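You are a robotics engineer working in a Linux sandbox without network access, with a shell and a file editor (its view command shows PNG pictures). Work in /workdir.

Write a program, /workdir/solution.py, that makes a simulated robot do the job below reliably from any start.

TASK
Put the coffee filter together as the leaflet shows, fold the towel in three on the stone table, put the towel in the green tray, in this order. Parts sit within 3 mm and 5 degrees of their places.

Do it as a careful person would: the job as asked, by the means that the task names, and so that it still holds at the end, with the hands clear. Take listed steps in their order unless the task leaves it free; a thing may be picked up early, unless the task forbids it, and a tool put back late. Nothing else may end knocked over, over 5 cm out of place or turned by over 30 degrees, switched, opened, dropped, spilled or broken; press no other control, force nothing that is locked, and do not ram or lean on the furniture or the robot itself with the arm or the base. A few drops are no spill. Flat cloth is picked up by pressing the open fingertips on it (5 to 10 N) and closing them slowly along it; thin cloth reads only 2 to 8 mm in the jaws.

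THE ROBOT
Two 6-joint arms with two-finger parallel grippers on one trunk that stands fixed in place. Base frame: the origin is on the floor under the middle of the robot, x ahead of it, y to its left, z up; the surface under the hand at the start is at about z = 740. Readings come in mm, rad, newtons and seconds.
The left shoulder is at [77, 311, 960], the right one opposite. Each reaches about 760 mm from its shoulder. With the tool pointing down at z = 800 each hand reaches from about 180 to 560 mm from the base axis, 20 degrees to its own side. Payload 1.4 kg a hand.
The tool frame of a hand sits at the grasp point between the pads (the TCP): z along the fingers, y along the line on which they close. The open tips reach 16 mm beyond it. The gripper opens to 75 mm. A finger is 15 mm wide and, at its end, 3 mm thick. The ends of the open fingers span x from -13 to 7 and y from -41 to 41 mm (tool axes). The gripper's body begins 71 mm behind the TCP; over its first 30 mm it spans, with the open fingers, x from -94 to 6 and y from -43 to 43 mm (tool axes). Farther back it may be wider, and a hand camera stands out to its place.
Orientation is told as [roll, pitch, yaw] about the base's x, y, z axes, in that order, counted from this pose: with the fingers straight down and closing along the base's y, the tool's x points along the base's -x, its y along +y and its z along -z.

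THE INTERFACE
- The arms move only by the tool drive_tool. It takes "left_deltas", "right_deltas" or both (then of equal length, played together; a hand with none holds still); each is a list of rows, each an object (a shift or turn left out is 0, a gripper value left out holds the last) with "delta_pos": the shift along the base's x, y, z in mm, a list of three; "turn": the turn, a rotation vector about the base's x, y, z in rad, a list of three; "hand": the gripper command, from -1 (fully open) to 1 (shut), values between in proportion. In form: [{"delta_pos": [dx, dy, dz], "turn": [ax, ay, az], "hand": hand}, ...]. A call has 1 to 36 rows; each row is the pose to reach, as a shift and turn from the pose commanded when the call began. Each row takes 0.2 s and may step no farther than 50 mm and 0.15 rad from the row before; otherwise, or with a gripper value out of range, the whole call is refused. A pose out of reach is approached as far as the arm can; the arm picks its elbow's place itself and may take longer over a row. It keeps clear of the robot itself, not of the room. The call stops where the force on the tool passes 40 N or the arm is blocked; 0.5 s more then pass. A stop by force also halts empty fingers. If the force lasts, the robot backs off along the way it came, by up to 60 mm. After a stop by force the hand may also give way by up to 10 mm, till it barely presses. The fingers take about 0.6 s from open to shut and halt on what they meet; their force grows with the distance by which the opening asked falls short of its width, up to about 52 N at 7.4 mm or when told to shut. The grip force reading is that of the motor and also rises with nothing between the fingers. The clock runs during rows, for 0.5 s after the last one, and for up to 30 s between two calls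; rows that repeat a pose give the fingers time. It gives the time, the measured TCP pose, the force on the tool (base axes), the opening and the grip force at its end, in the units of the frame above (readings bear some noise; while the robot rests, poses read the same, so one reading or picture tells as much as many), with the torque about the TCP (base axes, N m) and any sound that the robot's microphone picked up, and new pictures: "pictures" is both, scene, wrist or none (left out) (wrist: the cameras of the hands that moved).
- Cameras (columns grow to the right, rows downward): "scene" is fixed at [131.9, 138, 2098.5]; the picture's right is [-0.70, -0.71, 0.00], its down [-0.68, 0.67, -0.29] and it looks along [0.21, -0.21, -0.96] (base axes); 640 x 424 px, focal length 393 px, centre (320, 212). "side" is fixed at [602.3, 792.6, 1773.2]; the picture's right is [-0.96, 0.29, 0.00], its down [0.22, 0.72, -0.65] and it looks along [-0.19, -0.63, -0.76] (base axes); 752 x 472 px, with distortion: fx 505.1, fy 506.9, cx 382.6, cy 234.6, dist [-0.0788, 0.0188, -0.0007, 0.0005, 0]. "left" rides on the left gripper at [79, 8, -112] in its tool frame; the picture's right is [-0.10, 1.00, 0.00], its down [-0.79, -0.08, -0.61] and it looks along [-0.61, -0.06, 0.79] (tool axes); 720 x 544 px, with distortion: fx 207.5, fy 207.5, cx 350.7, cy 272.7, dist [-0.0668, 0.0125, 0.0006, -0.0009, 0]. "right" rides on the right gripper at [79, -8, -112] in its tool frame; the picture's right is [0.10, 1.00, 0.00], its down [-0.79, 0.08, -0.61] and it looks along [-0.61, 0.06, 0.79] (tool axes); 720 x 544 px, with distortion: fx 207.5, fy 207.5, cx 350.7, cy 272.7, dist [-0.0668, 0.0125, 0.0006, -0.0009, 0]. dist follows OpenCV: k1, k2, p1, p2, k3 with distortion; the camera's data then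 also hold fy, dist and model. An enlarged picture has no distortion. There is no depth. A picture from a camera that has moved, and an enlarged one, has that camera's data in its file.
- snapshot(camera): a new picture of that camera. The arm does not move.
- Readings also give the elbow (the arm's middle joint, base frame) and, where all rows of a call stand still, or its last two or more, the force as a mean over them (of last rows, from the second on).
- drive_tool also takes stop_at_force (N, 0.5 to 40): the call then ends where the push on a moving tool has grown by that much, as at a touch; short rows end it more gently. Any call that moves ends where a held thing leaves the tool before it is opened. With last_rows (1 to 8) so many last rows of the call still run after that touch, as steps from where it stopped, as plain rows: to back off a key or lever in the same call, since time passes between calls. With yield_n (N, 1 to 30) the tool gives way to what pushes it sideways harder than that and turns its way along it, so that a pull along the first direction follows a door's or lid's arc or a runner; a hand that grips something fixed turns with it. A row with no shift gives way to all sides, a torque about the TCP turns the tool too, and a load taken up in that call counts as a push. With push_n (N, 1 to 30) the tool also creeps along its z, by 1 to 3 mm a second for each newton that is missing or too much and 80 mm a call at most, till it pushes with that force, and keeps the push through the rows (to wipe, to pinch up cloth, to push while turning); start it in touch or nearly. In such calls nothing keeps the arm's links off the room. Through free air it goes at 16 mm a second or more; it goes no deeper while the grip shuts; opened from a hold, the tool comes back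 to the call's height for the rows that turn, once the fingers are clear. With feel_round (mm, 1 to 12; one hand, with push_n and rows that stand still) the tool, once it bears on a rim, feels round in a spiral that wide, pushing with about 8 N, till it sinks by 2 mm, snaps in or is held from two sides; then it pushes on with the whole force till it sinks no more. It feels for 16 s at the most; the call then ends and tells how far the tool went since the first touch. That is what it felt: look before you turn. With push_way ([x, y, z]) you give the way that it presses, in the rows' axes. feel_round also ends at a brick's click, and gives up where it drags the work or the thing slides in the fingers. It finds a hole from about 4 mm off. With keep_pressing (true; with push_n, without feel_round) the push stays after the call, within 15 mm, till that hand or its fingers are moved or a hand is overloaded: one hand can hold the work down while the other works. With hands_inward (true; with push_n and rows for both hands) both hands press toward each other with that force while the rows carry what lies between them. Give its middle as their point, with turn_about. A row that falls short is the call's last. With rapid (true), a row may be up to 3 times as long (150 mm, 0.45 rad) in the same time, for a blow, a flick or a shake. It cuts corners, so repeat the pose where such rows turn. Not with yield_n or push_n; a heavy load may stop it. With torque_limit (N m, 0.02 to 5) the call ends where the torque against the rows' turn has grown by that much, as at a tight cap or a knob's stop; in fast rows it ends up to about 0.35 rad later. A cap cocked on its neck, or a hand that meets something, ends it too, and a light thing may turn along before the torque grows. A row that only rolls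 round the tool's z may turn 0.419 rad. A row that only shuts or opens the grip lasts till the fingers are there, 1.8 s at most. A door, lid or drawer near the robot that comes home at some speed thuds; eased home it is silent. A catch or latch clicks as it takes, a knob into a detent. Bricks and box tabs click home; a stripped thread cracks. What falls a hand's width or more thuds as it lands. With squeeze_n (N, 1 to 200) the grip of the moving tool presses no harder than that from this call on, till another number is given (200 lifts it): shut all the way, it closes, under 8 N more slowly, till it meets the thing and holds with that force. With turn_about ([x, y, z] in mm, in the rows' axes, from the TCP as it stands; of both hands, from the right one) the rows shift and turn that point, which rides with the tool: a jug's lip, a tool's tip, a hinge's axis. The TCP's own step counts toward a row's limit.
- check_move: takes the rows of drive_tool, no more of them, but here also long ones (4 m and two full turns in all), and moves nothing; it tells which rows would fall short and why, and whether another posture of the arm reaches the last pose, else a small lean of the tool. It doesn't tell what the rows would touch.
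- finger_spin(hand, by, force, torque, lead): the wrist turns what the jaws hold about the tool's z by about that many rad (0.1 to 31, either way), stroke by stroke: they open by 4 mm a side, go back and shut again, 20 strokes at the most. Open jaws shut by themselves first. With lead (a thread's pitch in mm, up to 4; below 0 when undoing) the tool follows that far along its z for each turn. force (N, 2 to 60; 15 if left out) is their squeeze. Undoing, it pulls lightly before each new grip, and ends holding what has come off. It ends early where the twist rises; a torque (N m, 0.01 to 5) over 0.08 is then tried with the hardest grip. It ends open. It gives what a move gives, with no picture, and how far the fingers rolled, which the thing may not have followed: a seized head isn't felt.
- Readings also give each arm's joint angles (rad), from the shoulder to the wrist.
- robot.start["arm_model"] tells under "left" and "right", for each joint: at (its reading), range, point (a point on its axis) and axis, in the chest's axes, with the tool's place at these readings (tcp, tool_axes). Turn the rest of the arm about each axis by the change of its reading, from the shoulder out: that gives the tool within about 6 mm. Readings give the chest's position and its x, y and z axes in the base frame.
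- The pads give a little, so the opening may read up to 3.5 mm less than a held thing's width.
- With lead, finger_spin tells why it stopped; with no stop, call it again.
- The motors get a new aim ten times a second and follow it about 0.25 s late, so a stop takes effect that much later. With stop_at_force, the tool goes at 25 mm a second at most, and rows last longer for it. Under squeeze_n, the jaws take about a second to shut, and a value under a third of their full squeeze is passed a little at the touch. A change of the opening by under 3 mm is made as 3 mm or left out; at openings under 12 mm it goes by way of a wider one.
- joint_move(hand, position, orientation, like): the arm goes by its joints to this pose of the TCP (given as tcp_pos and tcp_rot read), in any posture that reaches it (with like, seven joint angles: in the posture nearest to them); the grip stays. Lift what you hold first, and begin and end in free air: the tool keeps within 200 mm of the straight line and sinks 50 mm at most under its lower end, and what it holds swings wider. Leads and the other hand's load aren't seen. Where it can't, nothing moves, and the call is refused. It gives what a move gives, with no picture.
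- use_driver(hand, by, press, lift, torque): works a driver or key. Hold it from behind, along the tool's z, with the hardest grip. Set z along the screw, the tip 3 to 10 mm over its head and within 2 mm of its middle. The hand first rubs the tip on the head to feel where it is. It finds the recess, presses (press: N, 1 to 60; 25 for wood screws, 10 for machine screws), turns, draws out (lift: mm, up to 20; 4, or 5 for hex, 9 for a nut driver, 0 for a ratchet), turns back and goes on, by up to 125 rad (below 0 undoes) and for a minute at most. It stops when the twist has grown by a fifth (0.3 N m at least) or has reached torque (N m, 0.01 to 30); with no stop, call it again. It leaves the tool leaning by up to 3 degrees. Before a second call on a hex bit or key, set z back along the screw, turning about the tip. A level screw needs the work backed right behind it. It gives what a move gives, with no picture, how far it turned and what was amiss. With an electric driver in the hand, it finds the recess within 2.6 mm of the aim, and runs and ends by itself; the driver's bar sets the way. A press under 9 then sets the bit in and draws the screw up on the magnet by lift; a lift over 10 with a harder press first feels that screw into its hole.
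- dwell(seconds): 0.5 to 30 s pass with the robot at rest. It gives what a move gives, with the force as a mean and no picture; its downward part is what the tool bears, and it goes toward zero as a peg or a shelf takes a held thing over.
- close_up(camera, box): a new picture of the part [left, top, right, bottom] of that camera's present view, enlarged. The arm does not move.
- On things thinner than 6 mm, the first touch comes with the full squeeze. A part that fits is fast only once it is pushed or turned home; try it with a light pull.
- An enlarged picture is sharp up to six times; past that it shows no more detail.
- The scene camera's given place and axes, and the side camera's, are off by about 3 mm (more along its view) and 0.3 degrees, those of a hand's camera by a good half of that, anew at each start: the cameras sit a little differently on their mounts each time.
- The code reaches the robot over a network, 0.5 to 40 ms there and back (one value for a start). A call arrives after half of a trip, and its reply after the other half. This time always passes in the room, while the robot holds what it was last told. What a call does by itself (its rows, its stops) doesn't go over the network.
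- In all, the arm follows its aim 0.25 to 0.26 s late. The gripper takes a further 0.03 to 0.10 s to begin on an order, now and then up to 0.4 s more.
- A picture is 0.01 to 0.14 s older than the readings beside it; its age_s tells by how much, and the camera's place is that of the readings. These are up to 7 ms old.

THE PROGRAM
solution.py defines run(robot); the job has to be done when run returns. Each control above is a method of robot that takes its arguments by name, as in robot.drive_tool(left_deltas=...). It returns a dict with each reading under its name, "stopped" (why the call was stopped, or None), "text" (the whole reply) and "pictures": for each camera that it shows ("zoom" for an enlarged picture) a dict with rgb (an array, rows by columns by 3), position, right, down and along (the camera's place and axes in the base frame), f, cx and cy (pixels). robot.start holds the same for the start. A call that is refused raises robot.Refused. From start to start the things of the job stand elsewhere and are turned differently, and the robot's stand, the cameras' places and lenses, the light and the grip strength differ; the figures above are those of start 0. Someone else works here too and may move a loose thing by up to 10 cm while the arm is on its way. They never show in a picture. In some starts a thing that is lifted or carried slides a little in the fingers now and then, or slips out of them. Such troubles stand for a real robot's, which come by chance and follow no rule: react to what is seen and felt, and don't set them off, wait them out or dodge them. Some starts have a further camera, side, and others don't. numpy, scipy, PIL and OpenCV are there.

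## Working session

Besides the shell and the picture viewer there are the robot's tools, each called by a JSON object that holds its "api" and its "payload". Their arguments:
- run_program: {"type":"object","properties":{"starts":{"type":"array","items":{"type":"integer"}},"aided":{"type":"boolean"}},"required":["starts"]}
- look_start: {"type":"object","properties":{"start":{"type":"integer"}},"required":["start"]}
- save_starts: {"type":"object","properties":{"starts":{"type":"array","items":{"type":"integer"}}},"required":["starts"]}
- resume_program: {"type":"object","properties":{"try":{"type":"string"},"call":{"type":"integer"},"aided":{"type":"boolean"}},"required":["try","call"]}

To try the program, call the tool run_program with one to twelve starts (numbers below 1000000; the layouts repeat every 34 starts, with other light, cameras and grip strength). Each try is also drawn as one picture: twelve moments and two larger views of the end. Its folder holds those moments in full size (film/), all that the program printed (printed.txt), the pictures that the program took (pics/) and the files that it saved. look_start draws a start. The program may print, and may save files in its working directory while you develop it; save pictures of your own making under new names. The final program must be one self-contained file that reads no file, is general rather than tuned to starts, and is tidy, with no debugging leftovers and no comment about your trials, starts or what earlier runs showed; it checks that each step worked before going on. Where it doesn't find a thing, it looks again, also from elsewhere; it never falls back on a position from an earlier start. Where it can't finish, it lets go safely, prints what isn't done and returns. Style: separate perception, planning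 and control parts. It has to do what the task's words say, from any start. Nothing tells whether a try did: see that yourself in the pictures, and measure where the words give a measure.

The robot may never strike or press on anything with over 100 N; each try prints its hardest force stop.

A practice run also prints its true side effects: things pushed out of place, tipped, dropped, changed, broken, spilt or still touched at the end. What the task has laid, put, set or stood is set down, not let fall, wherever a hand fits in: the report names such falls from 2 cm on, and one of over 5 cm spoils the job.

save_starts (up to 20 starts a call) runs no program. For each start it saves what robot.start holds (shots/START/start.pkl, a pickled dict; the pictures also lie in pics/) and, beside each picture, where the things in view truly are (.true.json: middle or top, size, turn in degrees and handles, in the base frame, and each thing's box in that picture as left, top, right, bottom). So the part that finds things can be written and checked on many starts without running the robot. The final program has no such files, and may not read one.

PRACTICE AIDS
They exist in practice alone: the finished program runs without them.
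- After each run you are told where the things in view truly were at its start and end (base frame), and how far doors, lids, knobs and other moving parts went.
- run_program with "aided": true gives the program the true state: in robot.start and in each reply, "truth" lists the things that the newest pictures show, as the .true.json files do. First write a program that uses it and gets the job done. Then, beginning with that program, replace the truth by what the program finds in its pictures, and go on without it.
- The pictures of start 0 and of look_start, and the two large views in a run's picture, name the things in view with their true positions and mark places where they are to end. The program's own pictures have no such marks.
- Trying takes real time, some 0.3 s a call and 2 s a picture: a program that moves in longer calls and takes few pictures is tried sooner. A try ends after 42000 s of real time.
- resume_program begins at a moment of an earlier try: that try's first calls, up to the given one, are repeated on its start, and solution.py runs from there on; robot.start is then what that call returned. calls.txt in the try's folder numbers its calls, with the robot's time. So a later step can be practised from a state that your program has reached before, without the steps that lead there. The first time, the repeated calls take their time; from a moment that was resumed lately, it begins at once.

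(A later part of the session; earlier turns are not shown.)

```bash
cd /workdir; cat src/e_towel.py src/fb_plan_towel.py
```

```text
# ======================================================================== perception: the towel

STRIPE_INSET = 21.5


def towel_pattern(a, b):
    """The towel's redness a mm in from a long edge and b mm in from a short one."""
    lines = np.maximum(soft((4 - abs(wrap(a - 20, 40))) / 4), soft((4 - abs(wrap(b - 52, 40))) / 4) * (b > 30))
    stripe = soft((7.5 - abs(b - STRIPE_INSET)) / 4)
    return np.maximum(0.52 * lines, stripe) * soft(a / 4) * soft(b / 4)


def steps_from(mask, cell):
    """For each cell of a mask, the length in cells of the way to it from one of them."""
    steps, reached = np.zeros(mask.shape), np.zeros(mask.shape, np.uint8)
    reached[cell] = 1
    kernels = [cv2.getStructuringElement(shape, (3, 3)) for shape in (cv2.MORPH_CROSS, cv2.MORPH_RECT)]
    for count in itertools.count(1):
        grown = cv2.dilate(reached, kernels[count % 2]) & mask
        if np.array_equal(grown, reached):
            return steps
        steps[grown > reached], reached = count, grown


class Edge:
    """A place on the towel's outline or at the end of a stripe, with the way out of the cloth there."""

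    def __init__(self, point, outward, corner=0.0, body=None, stripe=None):
        self.point, self.outward = np.array(point, float), unit(outward)
        self.corner, self.body, self.stripe = corner, body, stripe
        self.bare, self.partner, self.breadth = 1.0, None, 40.0

    @property
    def flat(self):
        """Whether this is a corner of the towel that lies flat."""
        return self.corner > 0.58


class Cloth:
    """The towel as a picture shows it, mapped onto the table."""

    def __init__(self, view, middle, half, ignore, table=None):
        self.grid = Grid(middle, half, 1.5)
        colours = Colours(view, table, 1.0)
        pixels = self.grid.pixels(view, TABLE_Z + 2)
        red = sample((colours.red + 0.4 * colours.blue) * soft((colours.relative[..., 0] - 0.25) / 0.15), pixels)
        wood = cv2.dilate(cv2.morphologyEx((red > 0.14).astype(np.uint8), cv2.MORPH_OPEN, disc(15)), disc(4))
        self.red = np.where(wood | ignore(self.grid.points()), 0, red).astype(np.float32)
        self.seen = (pixels[..., 0] >= 0) & (wood == 0)
        lines = cv2.morphologyEx((self.red > 0.3).astype(np.uint8), cv2.MORPH_OPEN, np.ones((2, 2), np.uint8))
        closed = cv2.morphologyEx(np.pad(lines, 25), cv2.MORPH_CLOSE, disc(19))[25:-25, 25:-25]
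        self.mask = ndimage.binary_fill_holes(max(blobs(closed) + [closed < 0], key=lambda b: self.red[b].sum()))
        self.area = self.mask.sum() * self.grid.step ** 2
        self.points = self.grid.points()[self.mask]
        self.ends, self.tips = [], []
        if self.area > 3000:
            self.middle = self.points.mean(axis=0)
            self.ends = self.stripe_ends()
            for edge in self.ends:
                beyond = edge.point + np.outer([10, 16, 22], edge.outward)
                edge.bare = 1 - float(self.values(self.mask, beyond).mean())
            self.tips = self.outline_tips()

    def hems(self):
        """The short edges that show whole with both corners flat, each as its left and right corner.

        Left and right are as seen from the cloth's side.
        """
        return [(a, a.partner) for a in self.ends
                if a.flat and a.partner.flat and abs(a.stripe - TOWEL_WIDTH) < 22
                and a.body @ left_of(a.outward) > 0 > a.partner.body @ left_of(a.partner.outward)]

    def box(self):
        """The smallest rectangle round the towel."""
        middle, size, angle = cv2.minAreaRect(self.points.astype(np.float32))
        return Rect(middle, np.radians(angle) + np.pi / 2 * (size[1] > size[0]), max(size), min(size))

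    def values(self, image, xy):
        xy = np.asarray(xy, float)
        return sample(image.astype(np.float32), self.grid.cells(xy.reshape(-1, xy.shape[-2], 2))).reshape(xy.shape[:-1])

    def stripes(self):
        """The middle line of each visible piece of the dark stripes."""
        dark = cv2.morphologyEx((self.mask & (self.red > 0.76)).astype(np.uint8), cv2.MORPH_OPEN, disc(1))
        for piece in blobs(dark):
            window = ndimage.find_objects(piece.astype(int))[0]
            mask, xy = piece[window].astype(np.uint8), self.grid.points()[window]
            if mask.sum() * self.grid.step ** 2 < 220:
                break
            steps = steps_from(mask, tuple(np.argwhere(mask)[0]))
            steps = steps_from(mask, np.unravel_index(steps.argmax(), steps.shape)) // 4
            line = np.array([xy[(steps == k) & (mask > 0)].mean(axis=0) for k in range(int(steps.max()) + 1)])
            if len(line) >= 6:
                yield line[2:-2]
            else:
                middle = xy[mask > 0].mean(axis=0)
                yield middle + np.outer([-1, 1], np.linalg.svd(xy[mask > 0] - middle, full_matrices=False)[2][0])

    def stripe_ends(self):
        ends = []
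        for line in self.stripes():
            pair = []
            for path in (line, line[::-1]):
                outward = unit(path[0] - path[min(5, len(path) - 1)])
                ray = path[0] + np.outer(np.arange(0, 30, 0.5), outward)
                pair.append(self.corner_at(ray[np.argmax(self.values(self.red, ray) < 0.55)], outward))
            way = np.r_[[pair[0].point], line[1:-1:2], [pair[1].point]]
            pair[0].stripe = pair[1].stripe = float(np.linalg.norm(np.diff(way, axis=0), axis=1).sum())
            pair[0].partner, pair[1].partner = pair[::-1]
            ends += pair
        return ends

    def corner_at(self, point, outward):
        """A stripe's end, with how well the pattern there fits that of a corner of the towel."""
        a, b = (v.ravel() for v in np.meshgrid(np.arange(3.0, 70, 2), np.r_[3:11:2, 33:66:2]))
        pattern = towel_pattern(a, b)
        pattern = unit(pattern - pattern.mean())
        poses = list(itertools.product((1, -1), np.arange(-0.2, 0.21, 0.05), (-4, -2, 0, 2, 4), (-2, 0, 2)))
        hand, turn, inward, aside = np.array(poses, float).T[..., None]
        out = heading(angle_of(outward) + turn)
        xy = point - out * (a + inward)[..., None] + left_of(out) * (hand * (b - STRIPE_INSET + aside))[..., None]
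        red = np.minimum(self.values(self.red, xy), 0.6)
        red -= red.mean(axis=1, keepdims=True)
        scores = red @ pattern / (np.linalg.norm(red, axis=1) + 0.2)
        best = scores.argmax()
        return Edge(point, outward, float(scores[best]), left_of(outward) * hand[best, 0])

    def tip(self, direction, among=None):
        """The place that stands out farthest this way: a flat corner if one lies there."""
        points = self.points if among is None else self.points[among]
        point = points[np.argmax(points @ direction)]
        corners = [edge for edge in self.ends if edge.flat and edge.bare > 0.5 and norm(edge.point - point) < 42]
        if corners:
            return max(corners, key=lambda edge: edge.corner)
        near = self.points[np.linalg.norm(self.points - point, axis=1) < 45]
        edge = Edge(point, point - near.mean(axis=0))
        edge.breadth = len(near) * self.grid.step ** 2 / 45
        return edge

    def outline_tips(self):
        """The places that stand out farthest, all round."""
        tips = []
        for tip in map(self.tip, heading(np.arange(16) * np.pi / 8)):
            if all(norm(tip.point - other.point) > 35 for other in tips):
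                tips.append(tip)
        return tips


# ======================================================================== planning: the towel

HANG_Z = TABLE_Z + TOWEL_LENGTH + 30
THIRD = TOWEL_LENGTH / 3
OTHER = {"left": "right", "right": "left"}


class Pinch:
    """A pinch at the towel's outline.

    The outer finger lands beside the cloth, a little lower than the inner one, which lands on it.
    A narrow tip is taken between both fingers.
    """

    GAP, BITE, ROLL, INSET = 10.0, 32.0, 0.05, 16.0

    def __init__(self, edge, yaw):
        self.edge, self.yaw = edge, yaw
        outer = edge.outward @ left_of(heading(yaw))
        if abs(outer) < 0.6:
            self.width, self.roll, self.xy = 62.0, 0.0, edge.point - 24 * edge.outward
        else:
            bite = self.BITE + (0 if edge.flat else 6)
            self.width, self.roll = self.GAP + bite, -self.ROLL * np.sign(outer)
            self.xy = edge.point - edge.outward * (bite - self.GAP) / 2
            if edge.flat:
                self.xy = self.xy - edge.body * (STRIPE_INSET - self.INSET)

    def at(self, z):
        return stance(self.xy, z, self.yaw, self.roll)

    def way(self):
        return [self.at(z) for z in (TRAVEL_Z, TABLE_Z + 45, TABLE_Z + 10)]


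class TowelPlanner:
    """Chooses where to take the towel, and its ways over the lane between the tray and the board."""

    def __init__(self, room, rig):
        self.room, self.rig, self.arms = room, rig, rig.arms
        self.missed = []
        self.lane = self.find_lane()

    def fits(self, ways, step=np.inf):
        route = Route(self.room, self.arms, ways, step)
        return route.lack <= 0 and (step == np.inf or route.arm_gap > 60 or self.rig.is_clear(route.paths()))

    def abreast(self, places, lane=None):
        """Ways of both hands side by side through places (along, aside, z, span)."""
        lane = lane or self.lane
        return {side: [stance(lane.point(along, aside + arm.sign * span / 2), z, lane.angle)
                       for along, aside, z, span in places] for side, arm in self.arms.items()}

    def alone(self, side, places):
        """A way of one hand through places (along, toward its own side, z)."""
        arm = self.arms[side]
        points = [(self.lane.point(along, arm.sign * aside), z) for along, aside, z in places]
        return {side: [stance(xy, z, arm.kinematics.bearing(xy)) for xy, z in points]}

    def first_fit(self, choices, step=np.inf):
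        ways = next((ways for ways in choices if self.fits(ways, step)), None)
        if ways is None:
            raise Failure("the hands have no room to lay the towel")
        return ways

    def find_lane(self):
        """The roomiest strip for the towel; its middle is where the far edge is to lie."""
        table, lanes = self.room.table, []
        along = np.arange(-2 * THIRD - 20, 21, 20.0)
        for far, aside, turn in itertools.product(range(45, 130, 20), range(-150, 151, 10), (0, -0.08, 0.08)):
            lane = Rect(table.point(far, aside), table.angle + turn, 0, 0)
            points = lane.point(along, 0 * along)
            lane.width = 2 * min(self.room.tray.distance(points).min(), self.room.board.distance(points).min())
            if lane.width > TOWEL_WIDTH + 20:
                lanes.append((min(lane.width, 400) - 0.25 * abs(lane.middle[1]) - 200 * abs(turn) - 0.3 * abs(far - 85),
                              lane))
        span = TOWEL_WIDTH - 2 * Pinch.BITE
        places = (30, 0, HANG_Z, span), (10, 0, TABLE_Z, span + 40), (-2 * THIRD, 0, TABLE_Z, span)
        return next((lane for _, lane in sorted(lanes, key=lambda entry: -entry[0])[:150]
                     if self.fits(self.abreast(places, lane))), None)

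    def pinches(self, side, edge, exact=False):
        """The pinches that this hand can make at an edge, the best first."""
        arm, found = self.arms[side], []
        bearing = arm.kinematics.bearing(edge.point)
        slants = {0: 0.0} if exact else {0: 0.0, 0.5: 0.5, -0.5: 0.5}
        if edge.breadth < 36:
            slants = {np.pi / 2: 0.0, np.pi / 2 + 0.4: 0.3, np.pi / 2 - 0.4: 0.3, 0: 0.6}
        for slant, flip in itertools.product(slants, (0, np.pi)):
            pinch = Pinch(edge, bearing + wrap(angle_of(edge.outward) - np.pi / 2 + slant + flip - bearing))
            fingers = pinch.xy + np.outer([-1, 1], left_of(heading(pinch.yaw))) * (pinch.width / 2 + 5)
            if abs(pinch.yaw - bearing) < 2.0 and self.room.floor_space(fingers).min() > 5:
                route = Route(self.room, self.arms, {side: [pinch.at(TABLE_Z)]}, np.inf)
                if route.lack <= 0:
                    found.append((route.tilts[side][-1] + slants[slant] + 0.2 * abs(pinch.yaw - bearing), pinch))
        return [pinch for _, pinch in sorted(found, key=lambda entry: entry[0])]

    def pinch_at(self, side, edge):
        return next((pinch for pinch in self.pinches(side, edge) if self.fits({side: pinch.way()}, 60.0)), None)

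    def first_pinch(self, cloth):
        """The hand and the pinch most likely to take the towel by one corner alone."""
        def worth(choice):
            side, edge = choice
            striped = any(norm(end.point - edge.point) < 40 for end in cloth.ends)
            far = norm(edge.point - self.arms[side].kinematics.base)
            return (edge.flat + 0.4 * striped - edge.breadth / 40 + norm(edge.point - cloth.middle) / 150
                    - max(far - 520, 0) / 200 + 0.2 * (side == "left")
                    - sum(norm(edge.point - point) < 30 for point in self.missed))

        for side, edge in sorted(itertools.product(SIDES, cloth.tips), key=worth, reverse=True):
            pinch = self.pinch_at(side, edge)
            if pinch:
                return side, pinch
        raise Failure("no hand can take the towel where it lies")

    def hem_pinches(self, hem):
        """Untwisted pinches at both corners of a hem that lies away from the robot, or None."""
        pinches = {}
        for side, edge in zip(SIDES, hem):
            yaw = angle_of(edge.outward * self.arms[side].sign) - np.pi / 2
            pinches[side] = next((p for p in self.pinches(side, edge, True) if abs(wrap(p.yaw - yaw)) < 0.1), None)
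        if all(pinches.values()) and self.fits({side: pinches[side].way() for side in SIDES}, 60.0):
            return pinches
        return None

    def gather(self, stances, z, span):
        """Ways from these stances up and round, till the hands stand abreast over the lane."""
        left, right = (stances[side] for side in SIDES)
        middle, apart = (left + right)[:2] / 2, (left - right)[:2]
        turn = wrap(self.lane.angle + np.pi / 2 - angle_of(apart))
        level = max(left[2], right[2], TABLE_Z + 170)
        ways = {side: [np.r_[start[:2], max(start[2], TABLE_Z + 70), start[3:]]] for side, start in stances.items()}
        for u in (0.05, 0.35, 0.7, 1.0):
            half = heading(angle_of(apart) + u * turn) * (norm(apart) + u * (span - norm(apart))) / 2
            for side, start in stances.items():
                xy = middle + u * (self.lane.point(-90, 0) - middle) + self.arms[side].sign * half
                ways[side].append(stance(xy, level + u * (z - level), start[3] + u * (self.lane.angle - start[3]),
                                         (1 - u) * start[4]))
        return ways

    def tail_way(self, side):
        """A way that lets the towel hang from one hand and lays its lower end out toward the other."""
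        def way(along, aside, travel):
            return self.alone(side, [(along + u * travel[0], aside + u * travel[1], z)
                                     for u, z in ((0, TABLE_Z + 490), (0.25, TABLE_Z + 455), (1, TABLE_Z + 250))])

        def roomy(stances):
            return self.room.post_space(stances).min() > 80 and self.room.table.distance(stances).max() < -45

        ways = (way(along, aside, travel) for along in (-30, -70, -110) for aside in (-70, -40, 0, -100)
                for travel in ((-190, 190), (-220, 150), (-150, 220), (-240, 100), (-100, 240)))
        return self.first_fit(ways for ways in ways if roomy(np.array(ways[side])))

    def points_way(self, span):
        """Ways that lay down the two points that hang from the taut diagonal."""
        return self.first_fit(self.abreast([(near + 210, aside, TABLE_Z + 275, span), (near, aside, TABLE_Z + 65, span)])
                              for near in (-250, -220, -190) for aside in (-50, -70, -30, -90, -110)
                              if self.room.table.distance(self.lane.point(near, 0)) < -45)
```

```bash
cd /workdir; cat src/k_cloth.py src/m_towel_job.py; cat dev/tw.py dev/e11.py dev/cl1.py dev/e10.py dev/tops.sh
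```

```text
# ======================================================================== control: cloth

class ClothHands:
    """Pinching and carrying cloth."""

    def __init__(self, bench):
        self.bench, self.rig, self.arms = bench, bench.rig, bench.rig.arms

    def tip(self, side):
        position, axes = self.arms[side].pose
        return position + axes @ FINGERTIP

    def stance(self, side):
        return stance(self.tip(side), self.tip(side)[2], yaw_of(self.arms[side].aim[1]))

    def span(self):
        return norm(self.tip("left") - self.tip("right"))

    def holding(self, sides):
        return [side for side in sides if 0.6 < self.arms[side].opening < 28]

    def carry(self, ways, step=40.0, openings=None, best_tilt=0.1, **options):
        """Follow the ways, also after the cloth has slipped; tells whether the hands got to the ends."""
        route = Route(self.bench.room, self.arms, ways, step, best_tilt)
        if route.lack > Route.MARGIN:
            raise Failure("there is no clear way for the hands")
        paths = route.paths(openings)
        for _ in range(4):
            if self.rig.play(paths, **options):
                return True
            if self.rig.stopped or not self.rig.cut_short:
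                break
            gaps = sum(np.linalg.norm([p for p, _, _ in path] - self.arms[side].pose[0], axis=1)
                       for side, path in paths.items())
            paths = {side: path[int(gaps.argmin()):] for side, path in paths.items()}
        return False

    def close(self, pinches, push=7.0, squeeze=15.0):
        """Press the open fingertips down and close them slowly along the cloth."""
        self.rig.settle({side: self.arms[side].aim for side in pinches}, 2.0, 1)
        widths = {side: [pinch.width] * 3 + list(np.linspace(pinch.width, 0, 8)[1:]) for side, pinch in pinches.items()}
        for _ in range(4):
            self.rig.stand(widths, push_n=push, push_way=[0, 0, -1], squeeze_n=squeeze)
            if not self.rig.cut_short:
                break
            widths = {side: [0.0, 0.0] for side in pinches}

    def pinch(self, pinches):
        """Make the pinches; gives the hands that then hold cloth."""
        if self.carry({side: pinch.way() for side, pinch in pinches.items()}, (45.0, 40.0, 14.0),
                      {side: pinch.width for side, pinch in pinches.items()}):
            self.close(pinches)
        return self.holding(pinches)

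    def let_go(self, sides, width=45.0):
        self.rig.stand({side: [width] * 2 for side in sides})
        self.carry({side: [stance(self.tip(side), z, yaw_of(self.arms[side].aim[1]))
                           for z in (self.tip(side)[2] + 25, max(TRAVEL_Z, self.tip(side)[2] + 30))]
                    for side in sides}, (15.0, 45.0))


# ======================================================================== the job: the towel

class TowelJob:
    """Open the towel, fold it in three and lay it in the tray."""

    SPAN = TOWEL_WIDTH - 2 * Pinch.BITE

    def __init__(self, bench):
        self.bench, self.rig = bench, bench.rig
        self.hands = ClothHands(bench)
        bench.park()
        self.planner = TowelPlanner(bench.room, self.rig)

    def look(self, camera="scene", middle=None, half=330.0):
        room = self.bench.room
        middle = self.planner.lane.point(-110, 0) if middle is None else middle
        view = self.rig.close_up(camera, around(at(middle, TABLE_Z), half))
        return Cloth(view, middle, half, lambda xy: (room.table.distance(xy) > 25) | (room.board.distance(xy) < 4))

    def look_closely(self, side, xy):
        """The cloth round a place, as the camera of a free hand shows it."""
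        arm = self.rig.arms[side]
        spots = (xy + arm.sign * aside * self.planner.lane.across - back * heading(arm.kinematics.bearing(xy))
                 for aside, back in ((50, 0), (90, 30), (130, 70), (170, 110)))
        way = self.planner.first_fit(({side: [stance(spot, TRAVEL_Z, arm.kinematics.bearing(spot))]} for spot in spots),
                                     60.0)
        self.hands.carry(way, 45.0, best_tilt=0.35)
        return self.look(side, xy, 150.0)

    def take(self, pinches):
        """Pinch, trying a hand that misses once more; lets go of all if one stays empty."""
        held = self.hands.pinch(pinches)
        missed = {side: pinch for side, pinch in pinches.items() if side not in held}
        if missed:
            self.hands.let_go(missed)
            held += self.hands.pinch(missed)
        if len(held) < len(pinches):
            self.planner.missed += [pinch.edge.point for side, pinch in pinches.items() if side not in held]
            self.hands.let_go(pinches)
        return len(held) == len(pinches)

    def gather(self, z, span):
        self.hands.carry(self.planner.gather({side: self.hands.stance(side) for side in SIDES}, z, span))
        return len(self.hands.holding(SIDES)) == 2

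    def pull_taut(self, most):
        """Draw the hands apart till the cloth between them pulls; gives their distance."""
        z = self.hands.tip("left")[2]
        self.hands.carry(self.planner.abreast([(-90, 0, z, self.hands.span() + 12)]))
        self.hands.carry(self.planner.abreast([(-90, 0, z, most)]), 5.0, stop_at_force=6.0)
        return self.hands.span() - 6

    def put_down(self):
        """Lay what the hands hold in the middle of the lane and let go."""
        sides, planner = self.hands.holding(SIDES), self.planner
        if len(sides) == 2:
            self.hands.carry(planner.abreast([(-200, 0, TABLE_Z + 150, 220), (-170, 0, TABLE_Z + 25, 220)]))
        elif sides:
            self.bench.park([OTHER[sides[0]]])
            self.hands.carry(planner.alone(sides[0], [(-240, 60, TABLE_Z + 130), (-220, 20, TABLE_Z + 25)]))
        if sides:
            self.hands.let_go(sides)
        return False

    def take_tail(self, holder):
        """Let the towel hang from one hand and take its lowest corner with the other."""
        side = OTHER[holder]
        self.bench.park([side])
        way = self.planner.tail_way(holder)
        start = self.hands.stance(holder)
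        self.hands.carry({holder: [np.r_[start[:2], max(start[2], TABLE_Z + 200), start[3:]]] + way[holder]})
        if not self.hands.holding([holder]):
            return False
        first, last = way[holder][0][:2], way[holder][-1][:2]
        cloth = self.look_closely(side, first + 0.2 * (last - first))
        if not cloth.tips:
            return False
        tail = cloth.tip(unit(first - last))
        pinch = (tail.point - last) @ unit(first - last) > 150 and self.planner.pinch_at(side, tail)
        return bool(pinch) and self.take({side: pinch})

    def take_hem(self, cloth):
        """Get both corners of a short edge into the hands, by way of the towel's diagonal."""
        holder, pinch = self.planner.first_pinch(cloth)
        if not self.take({holder: pinch}):
            return False
        for _ in range(3):
            if not (self.take_tail(holder) and self.gather(TABLE_Z + 400, 230.0)):
                return False
            span = self.pull_taut(500.0)
            if len(self.hands.holding(SIDES)) < 2:
                return False
            if span > 400:
                break
            self.hands.carry(self.planner.abreast([(-90, 0, HANG_Z, 220)]))
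            self.hands.let_go([holder])
            holder = OTHER[holder]
        else:
            return False
        lane = self.planner.lane
        self.hands.carry(self.planner.points_way(span))
        self.hands.let_go(["right"])
        expected = self.hands.tip("left")[:2] + 175 * lane.along - 130 * lane.across
        cloth = self.look_closely("right", expected)
        near = np.linalg.norm(cloth.points - expected - 30 * lane.across, axis=1) < 130
        pinch = near.any() and self.planner.pinch_at("right", cloth.tip(unit(lane.along + 0.3 * lane.across), near))
        return bool(pinch) and self.take({"right": pinch}) and self.gather(TABLE_Z + 400, 200.0)

    def first_fold(self, span):
        """Hang the towel from the hem in the hands, lay two thirds down and turn the last third back over them."""
        planner = self.planner
        self.hands.carry(planner.abreast([(along, 0, z, span) for along, z in (
            (30, HANG_Z), (-10, HANG_Z - 35), (-2 * THIRD - 10, TABLE_Z + THIRD - 15))]))
        hems = self.look().hems()
        far = hem_frame(hems[0]) if hems else planner.lane
        self.hands.carry(planner.abreast([(along, 0, z, span) for along, z in (
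            (-2 * THIRD + 50, TABLE_Z + 100), (-THIRD - Pinch.INSET - 30, TABLE_Z + 45),
            (-THIRD - Pinch.INSET, TABLE_Z + 10))], far), 25.0)
        whole = len(self.hands.holding(SIDES)) == 2
        self.hands.let_go(SIDES)
        return whole

    def second_fold(self, hem):
        planner, far = self.planner, hem_frame(hem)
        pinches = planner.hem_pinches(hem)
        if not pinches or not self.take(pinches):
            return False
        self.hands.carry(planner.abreast([(along, 0, z, self.SPAN) for along, z in (
            (-Pinch.INSET - 15, TABLE_Z + 40), (-THIRD / 2 - 10, TABLE_Z + 90), (-THIRD, TABLE_Z + 112),
            (-1.5 * THIRD, TABLE_Z + 92), (-2 * THIRD + Pinch.INSET + 25, TABLE_Z + 45),
            (-2 * THIRD + Pinch.INSET + 8, TABLE_Z + 14))], far), 25.0)
        whole = len(self.hands.holding(SIDES)) == 2
        self.hands.let_go(SIDES)
        return whole


def hem_frame(hem):
    """A frame in the middle of a short edge that points out of the cloth."""
    left, right = (edge.point for edge in hem)
    outward = -left_of(unit(left - right))
    return Rect((left + right) / 2 + STRIPE_INSET * outward, angle_of(outward), 0, 0)
exec(open('/workdir/dev/vis.py').read())
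DEV={}
def posts_from_truth(B):
    T=B.rig.robot.truth; B.posts=[(*(np.array(T[n]['centre'])+toff(B))[:2],32.,895. if 'cup' in n else 825.) for n in T if 'filter' in n and 'board' not in n and 'leaflet' not in n]
def tcorners(J): return np.array(J.rig.robot.truth['towel']['own_corners'])+toff(J.bench)
_look=TowelJob.look
def dev_look(self,camera='scene',*a,**k):
    c=_look(self,camera,*a,**k); spy=self.rig.robot; v=self.rig.true_view(camera,View(spy.last['pictures']['zoom'])); t=spy.truth['towel']; C=tcorners(self)
    im,P0=draw_cloth(c,v,''); f=441/len(im); im=cv2.resize(im,(441,441)); P=lambda p:tuple(int(a*f) for a in P0(p))
    cv2.putText(im,'%d #%d %s %s o%.2f'%(start_no(),spy.n,camera[0],getattr(self,'tag',''),t['lies_open']),(4,432),0,.8,(255,255,255),2)
    for i,p in enumerate(C): cv2.putText(im,str(i),P(p),0,.7,(255,0,255),2)
    TowelJob.im=(im,P,'top_%03d.png'%spy.n); cv2.imwrite(TowelJob.im[2],im[...,::-1])
    print('LOOK #%d'%spy.n,camera,getattr(self,'tag',''),np.c_[self.planner.lane.local(C),C[:,2]-740].astype(int).tolist(),[int(norm(C[i]-C[i-1])) for i in range(4)],t['lies_open'],t['top_z'],'hems',len(c.hems()))
    pickle.dump((v,t,self.bench.slabs,toff(self.bench),c.grid.origin,c.grid.count),open('look_%03d.pkl'%spy.n,'wb'))
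    return c
TowelJob.look=dev_look
_pinch=ClothHands.pinch
def dev_pinch(self,pinches):
    im,P,f=TowelJob.im
    for h,p in pinches.items():
        d=left_of(heading(p.yaw))*p.width/2; cv2.line(im,P(p.xy-d),P(p.xy+d),(0,0,0),3); cv2.putText(im,h[0].upper(),P(p.xy+d),0,.8,(0,0,0),2)
    cv2.imwrite(f,im[...,::-1]); held=_pinch(self,pinches)
    for h,p in pinches.items():
        print('PINCH',h,'flat' if p.edge.flat else 'tip','b%d w%d'%(p.edge.breadth,p.width),'op',self.arms[h].opening,'tilt %.2f'%np.arccos(-self.arms[h].aim[1][2,2]),'err',np.r_[(self.tip(h)[:2]-p.xy)@np.c_[heading(p.yaw),left_of(heading(p.yaw))],self.tip(h)[2]-740])
        if DEV.get('shots') and p.edge.flat: shot(self.bench,self,h,'',45)
    return held
ClothHands.pinch=dev_pinch
def side_top(J,tag,P=None,rad=330):
    B=J.bench; B.rig.rest(); side_view(B.rig.robot,at(J.planner.lane.point(-90,0),930) if P is None else P,rad); im=B.rig.robot.last['pictures']['zoom']['rgb']; w=im.shape[1]; im=cv2.resize(im[:,w//2-236:w//2+236],(441,441))
    im=np.clip(im*1.3,0,255).astype(np.uint8); cv2.putText(im,'%d #%d %s'%(start_no(),B.rig.robot.n,tag),(4,432),0,.8,(255,255,255),2); cv2.imwrite('top_%03d.png'%B.rig.robot.n,im[...,::-1])
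_taut=TowelJob.pull_taut
def dev_taut(self,most):
    s=_taut(self,most); st=self.rig.stopped; side_top(self,'taut %d'%s); C=tcorners(self)
    print('TAUT',int(s),bool(st),{h:(int(np.linalg.norm(C-self.hands.tip(h),axis=1).argmin()),int(np.linalg.norm(C-self.hands.tip(h),axis=1).min()),self.rig.arms[h].opening) for h in SIDES}); return s
TowelJob.pull_taut=dev_taut
_arr=Arm.arrived; STIFF=[]
def dev_arr(self,command,lean,moved,plain):
    _arr(self,command,lean,moved,plain)
    if plain and hasattr(Spy,'cur'): r=Spy.cur.last; STIFF.append((self.side,command,self.joints,r[self.side+'_contact_force'],r[self.side+'_wrist_torque']))
Arm.arrived=dev_arr
def run(robot):
    B=begin(robot); rig=B.rig; Spy.cur=rig.robot; posts_from_truth(B); J=TowelJob(B); DEV['shots']=1
    for k in range(4):
        pickle.dump(STIFF,open('stiff.pkl','wb'))
        J.tag='s%d'%k; B.park(); c=J.look()
        hems=[h for h in c.hems() if J.planner.hem_pinches(h)]
        if hems and k and J.clean:
            checkpoint(B,rig,'f1'); J.second_fold(hems[0]); B.park(); J.tag='f2'; J.look(); checkpoint(B,rig,'f2'); return
        J.clean=bool(hems)
        if hems:
            checkpoint(B,rig,'hem')
            if J.take(J.planner.hem_pinches(hems[0])) and J.gather(1000,J.SPAN): J.tag='held'; J.first_fold(J.SPAN)
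            else: J.clean=False; J.put_down()
        elif J.take_hem(c): J.tag='held'; J.first_fold(J.pull_taut(300))
        else: J.put_down()
    B.park(); J.tag='end'; J.look()
def shot(B,H,h,tag,rad=60):
    z=B.rig.close_up(h,around(H.tip(h),rad)); im=cv2.resize(z.rgb,(360,272),interpolation=cv2.INTER_AREA); cv2.putText(im,'%s %s %.1f'%(h[0],tag,B.rig.arms[h].opening),(3,260),0,.6,(255,255,0),1); cv2.imwrite('w_%03d.png'%B.rig.robot.n,im[...,::-1])
def sshot(B,P,rad,tag):
    B.rig.rest(); side_view(B.rig.robot,P,rad); im=cv2.resize(B.rig.robot.last['pictures']['zoom']['rgb'],(433,272),interpolation=cv2.INTER_AREA)[:,36:396].copy(); cv2.putText(im,tag,(3,260),0,.6,(255,255,0),1); cv2.imwrite('w_%03d.png'%B.rig.robot.n,im[...,::-1])
def far_pair(C):
    pair=max(((0,1),(2,3)),key=lambda p:C[p[0],0]+C[p[1],0]); i,j=sorted(pair,key=lambda i:-C[i,1]); return C[i,:2],C[j,:2]
def grab(B,H,spots,**kw):
    held=H.pinch(spots,**kw)
    for k in range(3):
        miss={h:spots[h] for h in spots if h not in held}
        if not miss: break
        print('MISS',list(miss)); H.let_go(list(miss)); held+=H.pinch(miss,**kw)
    return held
def run(robot):
    B=restore(robot,'012','flat'); rig=B.rig; H=ClothHands(rig); yc=B.mid; L=420; e=14
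    C,m=look(B); a,b=far_pair(C); n=unit(a-b); u=-left_of(n); yaw=angle_of(u)
    grab(B,H,{'left':(a-n*12-u*e,yaw),'right':(b+n*12-u*e,yaw)},width=46)
    for h in SIDES: shot(B,H,h,'pinched')
    W=lambda x,z,w=108:{h:([x,yc+rig.arms[h].sign*w,z],0.) for h in SIDES}
    go=lambda seq,step=35:H.carry({h:[w[h] for w in seq] for h in SIDES},step)
    far=560
    go([{h:(H.tip(h)+[0,0,50],yaw) for h in SIDES},W(560,1000),W(far+40,745+L)]); sshot(B,[far,yc,950],260,'hang')
    go([W(far-40,740+L-70),W(far-160,740+L-170),W(far-2*L/3-20,740+L/3-e)]); sshot(B,[400,yc,800],200,'laid'); look(B,park=False,tag='held')
    go([W(far-2*L/3+50,740+L/3-40),W(far-L/3-e-35,790),W(far-L/3-e-5,752)],25); sshot(B,[400,yc,780],200,'down')
    for h in SIDES: shot(B,H,h,'down')
    H.let_go(SIDES); C,m=look(B,tag='fold1'); checkpoint(B,rig,'fold1')
    a,b=far_pair(C); n=unit(a-b); u=-left_of(n); yaw=angle_of(u); c=(a+b)/2
    grab(B,H,{'left':(a-n*12-u*e,yaw),'right':(b+n*12-u*e,yaw)},width=46)
    for h in SIDES: shot(B,H,h,'pinched')
    W=lambda s,z,w=112:{h:(at(c-u*s+rig.arms[h].sign*w*n,z),yaw) for h in SIDES}
    go([W(e+15,780),W(L/6+10,740+L/3-50),W(L/3,740+L/3-25),W(L/2,740+L/3-45),W(2*L/3-e-25,785),W(2*L/3-e-8,757)],25); sshot(B,[400,yc,780],200,'down')
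    for h in SIDES: shot(B,H,h,'down')
    H.let_go(SIDES); look(B,tag='fold2'); checkpoint(B,rig,'fold2')
#!/bin/bash
# tops.sh RUN cols width : one row of top views per start
cd /workdir; python3 - "$@" <<'P'
import sys,glob,cv2,numpy as np
run,cols,W=sys.argv[1],int(sys.argv[2]),int(sys.argv[3]); rows=[]; sel=sys.argv[4:]
for d in sorted(glob.glob(f'runs/{run}_start*')):
    if sel and d.split('start')[1] not in sel: continue
    ims=[cv2.resize(cv2.imread(f),(W,W),interpolation=cv2.INTER_AREA) for f in sorted(glob.glob(d+'/top_*.png'))]
    if not ims: continue
    ims+=[ims[0]*0]*(-len(ims)%cols); rows+=[np.hstack(ims[i:i+cols]) for i in range(0,len(ims),cols)]
cv2.imwrite('dev/m.png',np.vstack(rows))
P
```

```bash
cd /workdir/runs; for s in 4 8; do echo == $s; n=$(grep -n "NOTE.*slip_on" 021_start$s/log.txt | head -1 | cut -d: -f1); sed -n "$((n-14)),$((n+7))p" 021_start$s/log.txt | cut -c1-260; done
```

```text
== 4
TRACK #156 cup seen 0.74 moved [ 1.7 -3.   0.9] tilt 1.8/0 err [-1.6 -1.6 -0. ]
#157 t=170/240 l[1] [555.6, 273.1, 871.6] F[-6.0, 0.2, -1.5] op 54.2 
#159 t=172/243 l[1] [550.8, 272.5, 866.8] F[0.0, -0.3, -2.7] op 54.2 
#161 t=174/247 l[1] [553.8, 272.5, 870.7] F[-0.3, 0.9, -0.7] op 54.2 
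TRACK #163 chamber seen 0.83 moved [ 0.5 -0.3  0.2] tilt 6.9/6 err [-0.8 -1.3 -1. ]
TRACK #163 cup seen 1.00 moved [-1.5  0.6  0.9] tilt 2.5/0 err [-3.5 -1.1  0.9]
#164 t=175/251 l[1] [550.0, 274.5, 872.0] F[-3.9, 0.8, -2.3] op 54.2 
#166 t=177/254 l[1] [549.2, 275.3, 869.3] F[-1.0, 0.5, 0.8] op 54.2 
#168 t=179/257 l[1] [554.3, 272.9, 871.0] F[-6.5, 1.0, -1.2] op 54.2 
#170 t=181/260 l[1] [547.3, 273.1, 868.3] F[-1.1, 0.5, -1.9] op 54.2 
TRACK #172 chamber seen 0.84 moved [-0.2  0.1  0.5] tilt 7.9/7 err [ 0.3 -1.1 -2.2]
TRACK #172 cup seen 0.53 moved [ 0.2 -0.1  0.1] tilt 2.4/0 err [-3.3 -1.1  0.9]
#173 t=184/269 l[10] [544.6, 275.0, 858.5] F[2.9, -0.3, 5.7] op 54.2 {'stop_at_force': 11.0}
TRACK #175 chamber seen 0.92 moved [-0.  -0.1 -0.2] tilt 3.3/2 err [-0.4 -0.3 -5.1]
NOTE #176 slip_on [-5.9  1.1  1.1] {'cha': ([-6, 0, 63], 2)} cup [559. 274. 777.] 0
#177 t=187/276 l[2] [544.8, 275.2, 858.9] F[0.5, -0.7, -0.1] op 75.0 
#178 t=189/277 l[3] [551.1, 274.2, 885.4] F[0.9, 0.6, -1.6] op 75.0 
TRACK #180 chamber seen 0.10 moved [-5.4  2.6  6.3] tilt 14.4/28 err [-20.3   0.4   7.2]
STEP in_place ['chamber'] False built 1 ['plunger', 'lid']
STEP leave ['chamber'] False built 1 ['plunger', 'lid', 'chamber']
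STEP add ['chamber'] False built 1 ['plunger', 'lid', 'chamber']
#181 t=193/282 l[12] [173.2, 325.0, 1032.1] F[-0.5, -0.3, 0.0] op 75.0 
== 8
#141 t=147/223 l[1] [566.4, 237.8, 877.2] F[-6.3, 0.3, -1.3] op 54.6 
#143 t=149/226 l[1] [559.5, 237.1, 871.0] F[-5.8, 1.2, -1.7] op 54.6 
#145 t=151/230 l[1] [560.5, 238.6, 871.2] F[-5.9, 0.1, -0.9] op 54.6 
#147 t=152/233 l[1] [561.2, 239.0, 870.8] F[2.3, 0.0, 0.3] op 54.6 
TRACK #149 chamber seen 0.83 moved [ 0.4 -0.3 -0.1] tilt 6.5/6 err [ 0.6 -3.   0.2]
TRACK #149 cup seen 1.00 moved [-1.7  0.2  0.5] tilt 2.1/0 err [-1.7 -2.8  2.7]
#150 t=154/237 l[1] [556.0, 240.4, 867.7] F[7.4, -0.9, -0.7] op 54.6 
#152 t=156/241 l[1] [560.9, 240.0, 873.9] F[5.7, -0.4, 0.0] op 54.6 
#154 t=158/243 l[1] [558.3, 240.2, 873.3] F[-1.8, 0.9, -1.6] op 54.6 
#156 t=160/247 l[1] [557.0, 239.7, 870.9] F[-4.6, -0.1, -0.2] op 54.6 
TRACK #158 chamber seen 0.89 moved [ 0.2  0.5 -0.2] tilt 7.1/6 err [ 1.5 -3.   0.5]
TRACK #158 cup seen 1.00 moved [0.9 0.3 0.1] tilt 2.1/0 err [-0.8 -2.5  2.8]
#159 t=164/256 l[10] [552.5, 240.0, 860.2] F[2.6, 0.1, 5.9] op 54.6 {'stop_at_force': 11.0}
TRACK #161 chamber seen 0.94 moved [ 0.5 -1.   0.6] tilt 2.5/2 err [ 2.8 -1.5 -2.5]
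NOTE #162 slip_on [-4.6  1.5  1.7] {'cha': ([-6, 0, 63], 2)} cup [567. 238. 777.] 0
#163 t=167/263 l[2] [553.5, 239.9, 860.3] F[1.0, 0.2, 0.6] op 74.9 
#164 t=168/264 l[3] [557.9, 240.0, 883.4] F[1.9, 0.0, -2.1] op 74.9 
TRACK #166 chamber seen 0.16 moved [-2.3 -3.8  3.3] tilt 5.8/49 err [-14.4  -4.    8.1]
STEP in_place ['chamber'] False built 1 ['plunger', 'lid']
STEP leave ['chamber'] False built 1 ['plunger', 'lid', 'chamber']
STEP add ['chamber'] False built 1 ['plunger', 'lid', 'chamber']
#167 t=172/269 l[12] [172.9, 323.4, 1032.6] F[-1.3, -0.9, 0.2] op 74.9 
```

```bash
cd /workdir/runs; grep -h -A0 "NOTE.*slip_on" 021_start*/log.txt | cut -c1-170 | head -60; for s in 16 31; do echo == $s; n=$(grep -n "NOTE.*slip_on" 021_start$s/log.txt | head -1 | cut -d: -f1); sed -n "$((n-6)),$((n+1))p" 021_start$s/log.txt | cut -c1-260; done
```

```text
NOTE #132 slip_on -99 {'cha': ([-2, 0, 59], 14)} cup [510. 217. 777.] 2
--
NOTE #237 slip_on [ 7.6 -0.2 -1. ] {'cha': ([1, 0, 58], 1)} cup [513. 213. 777.] 0
--
NOTE #129 slip_on [ 9.8 -1.4  2.3] {'cha': ([5, 0, 59], 3)} cup [518. 162. 779.] 6
--
NOTE #185 slip_on [ 5.4 -0.3 -0.6] {'cha': ([0, 0, 57], 1)} cup [521. 163. 777.] 0
--
NOTE #141 slip_on [ 4.1  1.2 -1.6] {'cha': ([1, -1, 57], 1)} cup [562. 376. 777.] 0
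--
NOTE #222 slip_on [3.2 0.2 0.5] {'cha': ([2, -1, 56], 2), 'plu': ([1, -2, 54], 2), 'lid': ([4, -2, 96], 2)} cup [564. 376. 777.] 2
--
NOTE #146 slip_on [ 1.8  2.2 -1.4] {'cha': ([1, 1, 56], 0)} cup [394. -40. 777.] 0
--
NOTE #234 slip_on [ 1.8  1.6 -0.4] {'cha': ([0, 1, 56], 0), 'plu': ([1, 0, 54], 0), 'lid': ([1, 2, 96], 0)} cup [393. -39. 777.] 0
--
NOTE #282 slip_on [ 0.1  0.5 -0.3] {'cha': ([2, 1, 56], 1), 'plu': ([3, -1, 54], 1), 'lid': ([3, 1, 96], 1)} cup [393. -38. 777.] 1
--
NOTE #325 slip_on [ 0.6  0.6 -0.4] {'cha': ([1, 1, 56], 0), 'plu': ([2, 0, 54], 0), 'lid': ([2, 2, 96], 0)} cup [394. -38. 777.] 0
--
NOTE #365 slip_on [-0.4  1.6 -0.1] {'cha': ([1, 1, 56], 1), 'plu': ([2, 0, 54], 1), 'lid': ([2, 2, 96], 1)} cup [394. -37. 777.] 1
--
NOTE #408 slip_on [ 2.4 -0.3 -1. ] {'cha': ([1, 1, 56], 0), 'plu': ([2, 0, 54], 0), 'lid': ([1, 2, 96], 0)} cup [394. -38. 777.] 0
--
NOTE #454 slip_on [ 1.   1.1 -0.7] {'cha': ([1, 1, 56], 0), 'plu': ([2, 0, 54], 0), 'lid': ([2, 2, 96], 0)} cup [394. -37. 777.] 0
--
NOTE #499 slip_on [ 1.5  0.5 -0.3] {'cha': ([1, 1, 56], 0), 'plu': ([2, 0, 54], 0), 'lid': ([1, 2, 96], 0)} cup [395. -37. 777.] 0
--
NOTE #534 slip_on [-0.   0.9 -0.2] {'cha': ([1, 1, 56], 0), 'plu': ([2, -1, 54], 0), 'lid': ([1, 1, 96], 0)} cup [395. -36. 777.] 0
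--
NOTE #567 slip_on [ 0.3  1.3 -0.7] {'cha': ([1, -1, 56], 0), 'plu': ([2, -2, 54], 0), 'lid': ([2, 0, 96], 0)} cup [395. -36. 777.] 0
--
NOTE #602 slip_on [ 0.   2.1 -1.2] {'cha': ([1, 0, 56], 0), 'plu': ([3, -2, 54], 0), 'lid': ([2, 1, 96], 0)} cup [395. -36. 777.] 0
--
NOTE #632 slip_on [ 1.1  0.1 -0.8] {'cha': ([1, 0, 56], 0), 'plu': ([2, -2, 54], 0), 'lid': ([2, 0, 96], 0)} cup [396. -36. 777.] 0
--
NOTE #296 slip_on [12.9 -2.4  3.2] {'cha': ([9, 0, 59], 2)} cup [557. 201. 781.] 9
--
NOTE #320 slip_on [ 3.7 -3.8 -2. ] {'cha': ([0, 0, 57], 1)} cup [559. 198. 777.] 0
--
NOTE #157 slip_on [ 9.  -4.1  2.5] {'cha': ([5, -3, 59], 2)} cup [504. 162. 780.] 7
--
NOTE #196 slip_on [ 3.1 -2.4 -1.7] {'cha': ([1, 0, 57], 1)} cup [505. 161. 777.] 0
--
NOTE #121 slip_on [ 5.2 -0.9 -2.2] {'cha': ([1, -1, 57], 0)} cup [414. 225. 777.] 0
--
NOTE #280 slip_on [ 4.9 -1.9 -0.6] {'cha': ([1, 1, 59], 1)} cup [310. 180. 777.] 0
--
NOTE #113 slip_on [ 5.9 -0.9 -1.3] {'cha': ([1, 0, 57], 1)} cup [536. 259. 777.] 0
--
NOTE #147 slip_on [ 9.5 -0.5  0.9] {'cha': ([7, -1, 60], 1)} cup [555. 242. 780.] 7
--
NOTE #192 slip_on [ 6.5 -0.5  0. ] {'cha': ([2, -1, 61], 2)} cup [557. 240. 777.] 0
--
NOTE #176 slip_on [-5.9  1.1  1.1] {'cha': ([-6, 0, 63], 2)} cup [559. 274. 777.] 0
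--
NOTE #162 slip_on [-4.6  1.5  1.7] {'cha': ([-6, 0, 63], 2)} cup [567. 238. 777.] 0
== 16
#288 t=291/434 l[1] [548.1, 205.6, 866.8] F[7.4, -1.9, -0.6] op 54.5 
#290 t=293/438 l[1] [551.9, 204.1, 870.7] F[5.8, -1.4, 0.9] op 54.5 
TRACK #292 chamber seen 0.86 moved [-0.2 -0.   0.6] tilt 6.8/6 err [11.5 -4.7  0.8]
TRACK #292 cup seen 1.00 moved [ 0.1 -0.2  0.3] tilt 1.5/0 err [10.4 -4.7  2.6]
#293 t=297/447 l[10] [561.2, 201.7, 860.6] F[4.2, -0.6, 6.1] op 54.5 {'stop_at_force': 11.0}
TRACK #295 chamber seen 0.93 moved [ 0.2 -0.6 -0.6] tilt 1.1/2 err [ 9.3 -5.6 -1.2]
NOTE #296 slip_on [12.9 -2.4  3.2] {'cha': ([9, 0, 59], 2)} cup [557. 201. 781.] 9
#297 t=299/453 l[3] [558.9, 203.3, 879.1] F[-0.4, -0.3, -2.5] op 54.5 
== 31
TRACK #140 cup seen 0.92 moved [-0.1  0.5  0.8] tilt 3.1/0 err [ 6.8 -4.1  3.7]
#141 t=149/220 l[1] [550.2, 244.7, 871.6] F[4.0, -1.3, -0.6] op 54.2 
TRACK #143 chamber seen 0.86 moved [ 0.3  0.2 -0.2] tilt 7.6/7 err [10.5 -4.   1.3]
TRACK #143 cup seen 0.96 moved [0.3 0.3 0.4] tilt 3.4/0 err [ 6.9 -3.8  4.1]
#144 t=153/228 l[10] [556.7, 245.1, 861.2] F[4.8, 0.0, 1.9] op 54.2 {'stop_at_force': 11.0}
TRACK #146 chamber seen 0.93 moved [ 0.5 -0.4 -0.3] tilt 0.2/1 err [ 7.8 -2.3 -2.1]
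NOTE #147 slip_on [ 9.5 -0.5  0.9] {'cha': ([7, -1, 60], 1)} cup [555. 242. 780.] 7
#148 t=155/233 l[2] [558.4, 243.5, 860.7] F[4.3, 0.5, 0.0] op 75.0 
```

```bash
cd /workdir; grep -l feel_round dev/*.py runs/0*/calls.txt 2>/dev/null | head; cat dev/e14.py; ls runs | cut -d_ -f1 | uniq -c | tail -8; ls runs/021_start4 | head -30; sed -n 160,176p runs/021_start4/calls.txt | cut -c1-300
```

```text
def glide(J,held,steps,**opt):
    p,r=J.arm.pose; foot=p+r@held.point(0); path=[]
    for shift,turn,n in steps:
        a=rotation(turn)@r; path+=line(path[-1] if path else (p,r),foot+shift-a@held.point(0),a,count=n)
    return J.rig.play({J.side:path},**opt)
CNT={}
def insert(J,held,axes,under):
    kind=held.kind; k=CNT[kind]=CNT.get(kind,-1)+1; depth=119-kind.seat if kind is not CHAMBER else 7
    var='A' if kind is PLUNGER else 'BCA'[k%3]
    out=unit(at(-axes[:2,0],0)); hinge=np.cross(UP,out); up=under.axis
    if var=='A': held,under=J.hover(held,axes,under,under.centre+4*up,0.8)
    else: held,under=J.hover(held,rotation(0.1*hinge)@axes,under,under.centre+6*up-2.5*out,0.9)
    if held is None or under is None: return held,False
    part=J.placed(held); off=part.point(0)-under.centre; h=off@up; back=rotvec(turn_onto(part.axis,up))
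    note(J,'before %s %s'%(kind.name,var),[off@out,off@hinge,h,np.degrees(part.axis@out-up@out),np.degrees(part.axis@hinge-up@hinge)])
    if var=='A': glide(J,held,[(-(h+depth+(3 if kind is not PLUNGER else -2))*up,np.zeros(3),3 if kind is not PLUNGER else 6)],stop_at_force=6.0)
    elif var=='B': glide(J,held,[(-(h+.7)*up,0*back,2),(-(h+1.2)*up+5*out,0*back,3),(-(h+depth+2)*up+6.5*out,back,5)],stop_at_force=10.0)
    else:
        glide(J,held,[(-(h-.5)*up,0*back,2)])
        glide(J,held,[(0*up,0*back,2),(5*out,0*back,6),(6*out,back,5),(6*out,back,2)],push_n=2.0,push_way=[0,0,-1]); J.arm.aim=J.arm.pose; J.arm.unsure=True
    stopped=J.rig.stopped; old=held
    if kind is not PLUNGER: held=J.in_hand(held,3.0)
    if held is None: return None,False
    part=J.placed(held); off=part.point(0)-under.centre
    note(J,'after  %s %s %s'%(kind.name,var,'stop' if stopped else ''),[off@out,off@hinge,off@up+depth,np.degrees(part.axis@out-up@out),np.degrees(norm(held.axis-old.axis))])
    if kind is PLUNGER: return held,True
    return held,k>=4 and off@up+depth<2.5 and part.tilt<0.07
FilterJob.insert=insert
def run(robot):
    B=begin(robot); J=FilterJob(B); FD['J']=J; FD['save']=True
    J.run(); note(J,'END',side=True)
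    B.park()
      1 014
      1 015
     12 016
     10 017
      3 018
      6 019
      6 020
     12 021
cal.pkl
calls.txt
ck_cal.pkl
film
film.png
log.txt
p_053.jpg
p_056.jpg
p_059.jpg
p_062.jpg
p_066.jpg
p_082.jpg
p_091.jpg
p_095.jpg
p_106.jpg
p_117.jpg
p_120.jpg
p_123.jpg
p_126.jpg
p_130.jpg
p_139.jpg
p_145.jpg
p_156.jpg
p_163.jpg
p_172.jpg
p_175.jpg
p_180.jpg
p_186.jpg
p_189.jpg
p_192.jpg
160 172.8 s dwell
161 173.5 s drive_tool
162 174.6 s dwell
163 174.6 s close_up
164 175.4 s drive_tool
165 176.4 s dwell
166 177.1 s drive_tool
167 178.1 s dwell
168 178.9 s drive_tool
169 179.9 s dwell
170 180.6 s drive_tool
171 181.7 s dwell
172 181.7 s close_up
173 184.3 s drive_tool
174 185.3 s dwell
175 185.4 s close_up
176 185.4 s snapshot
```

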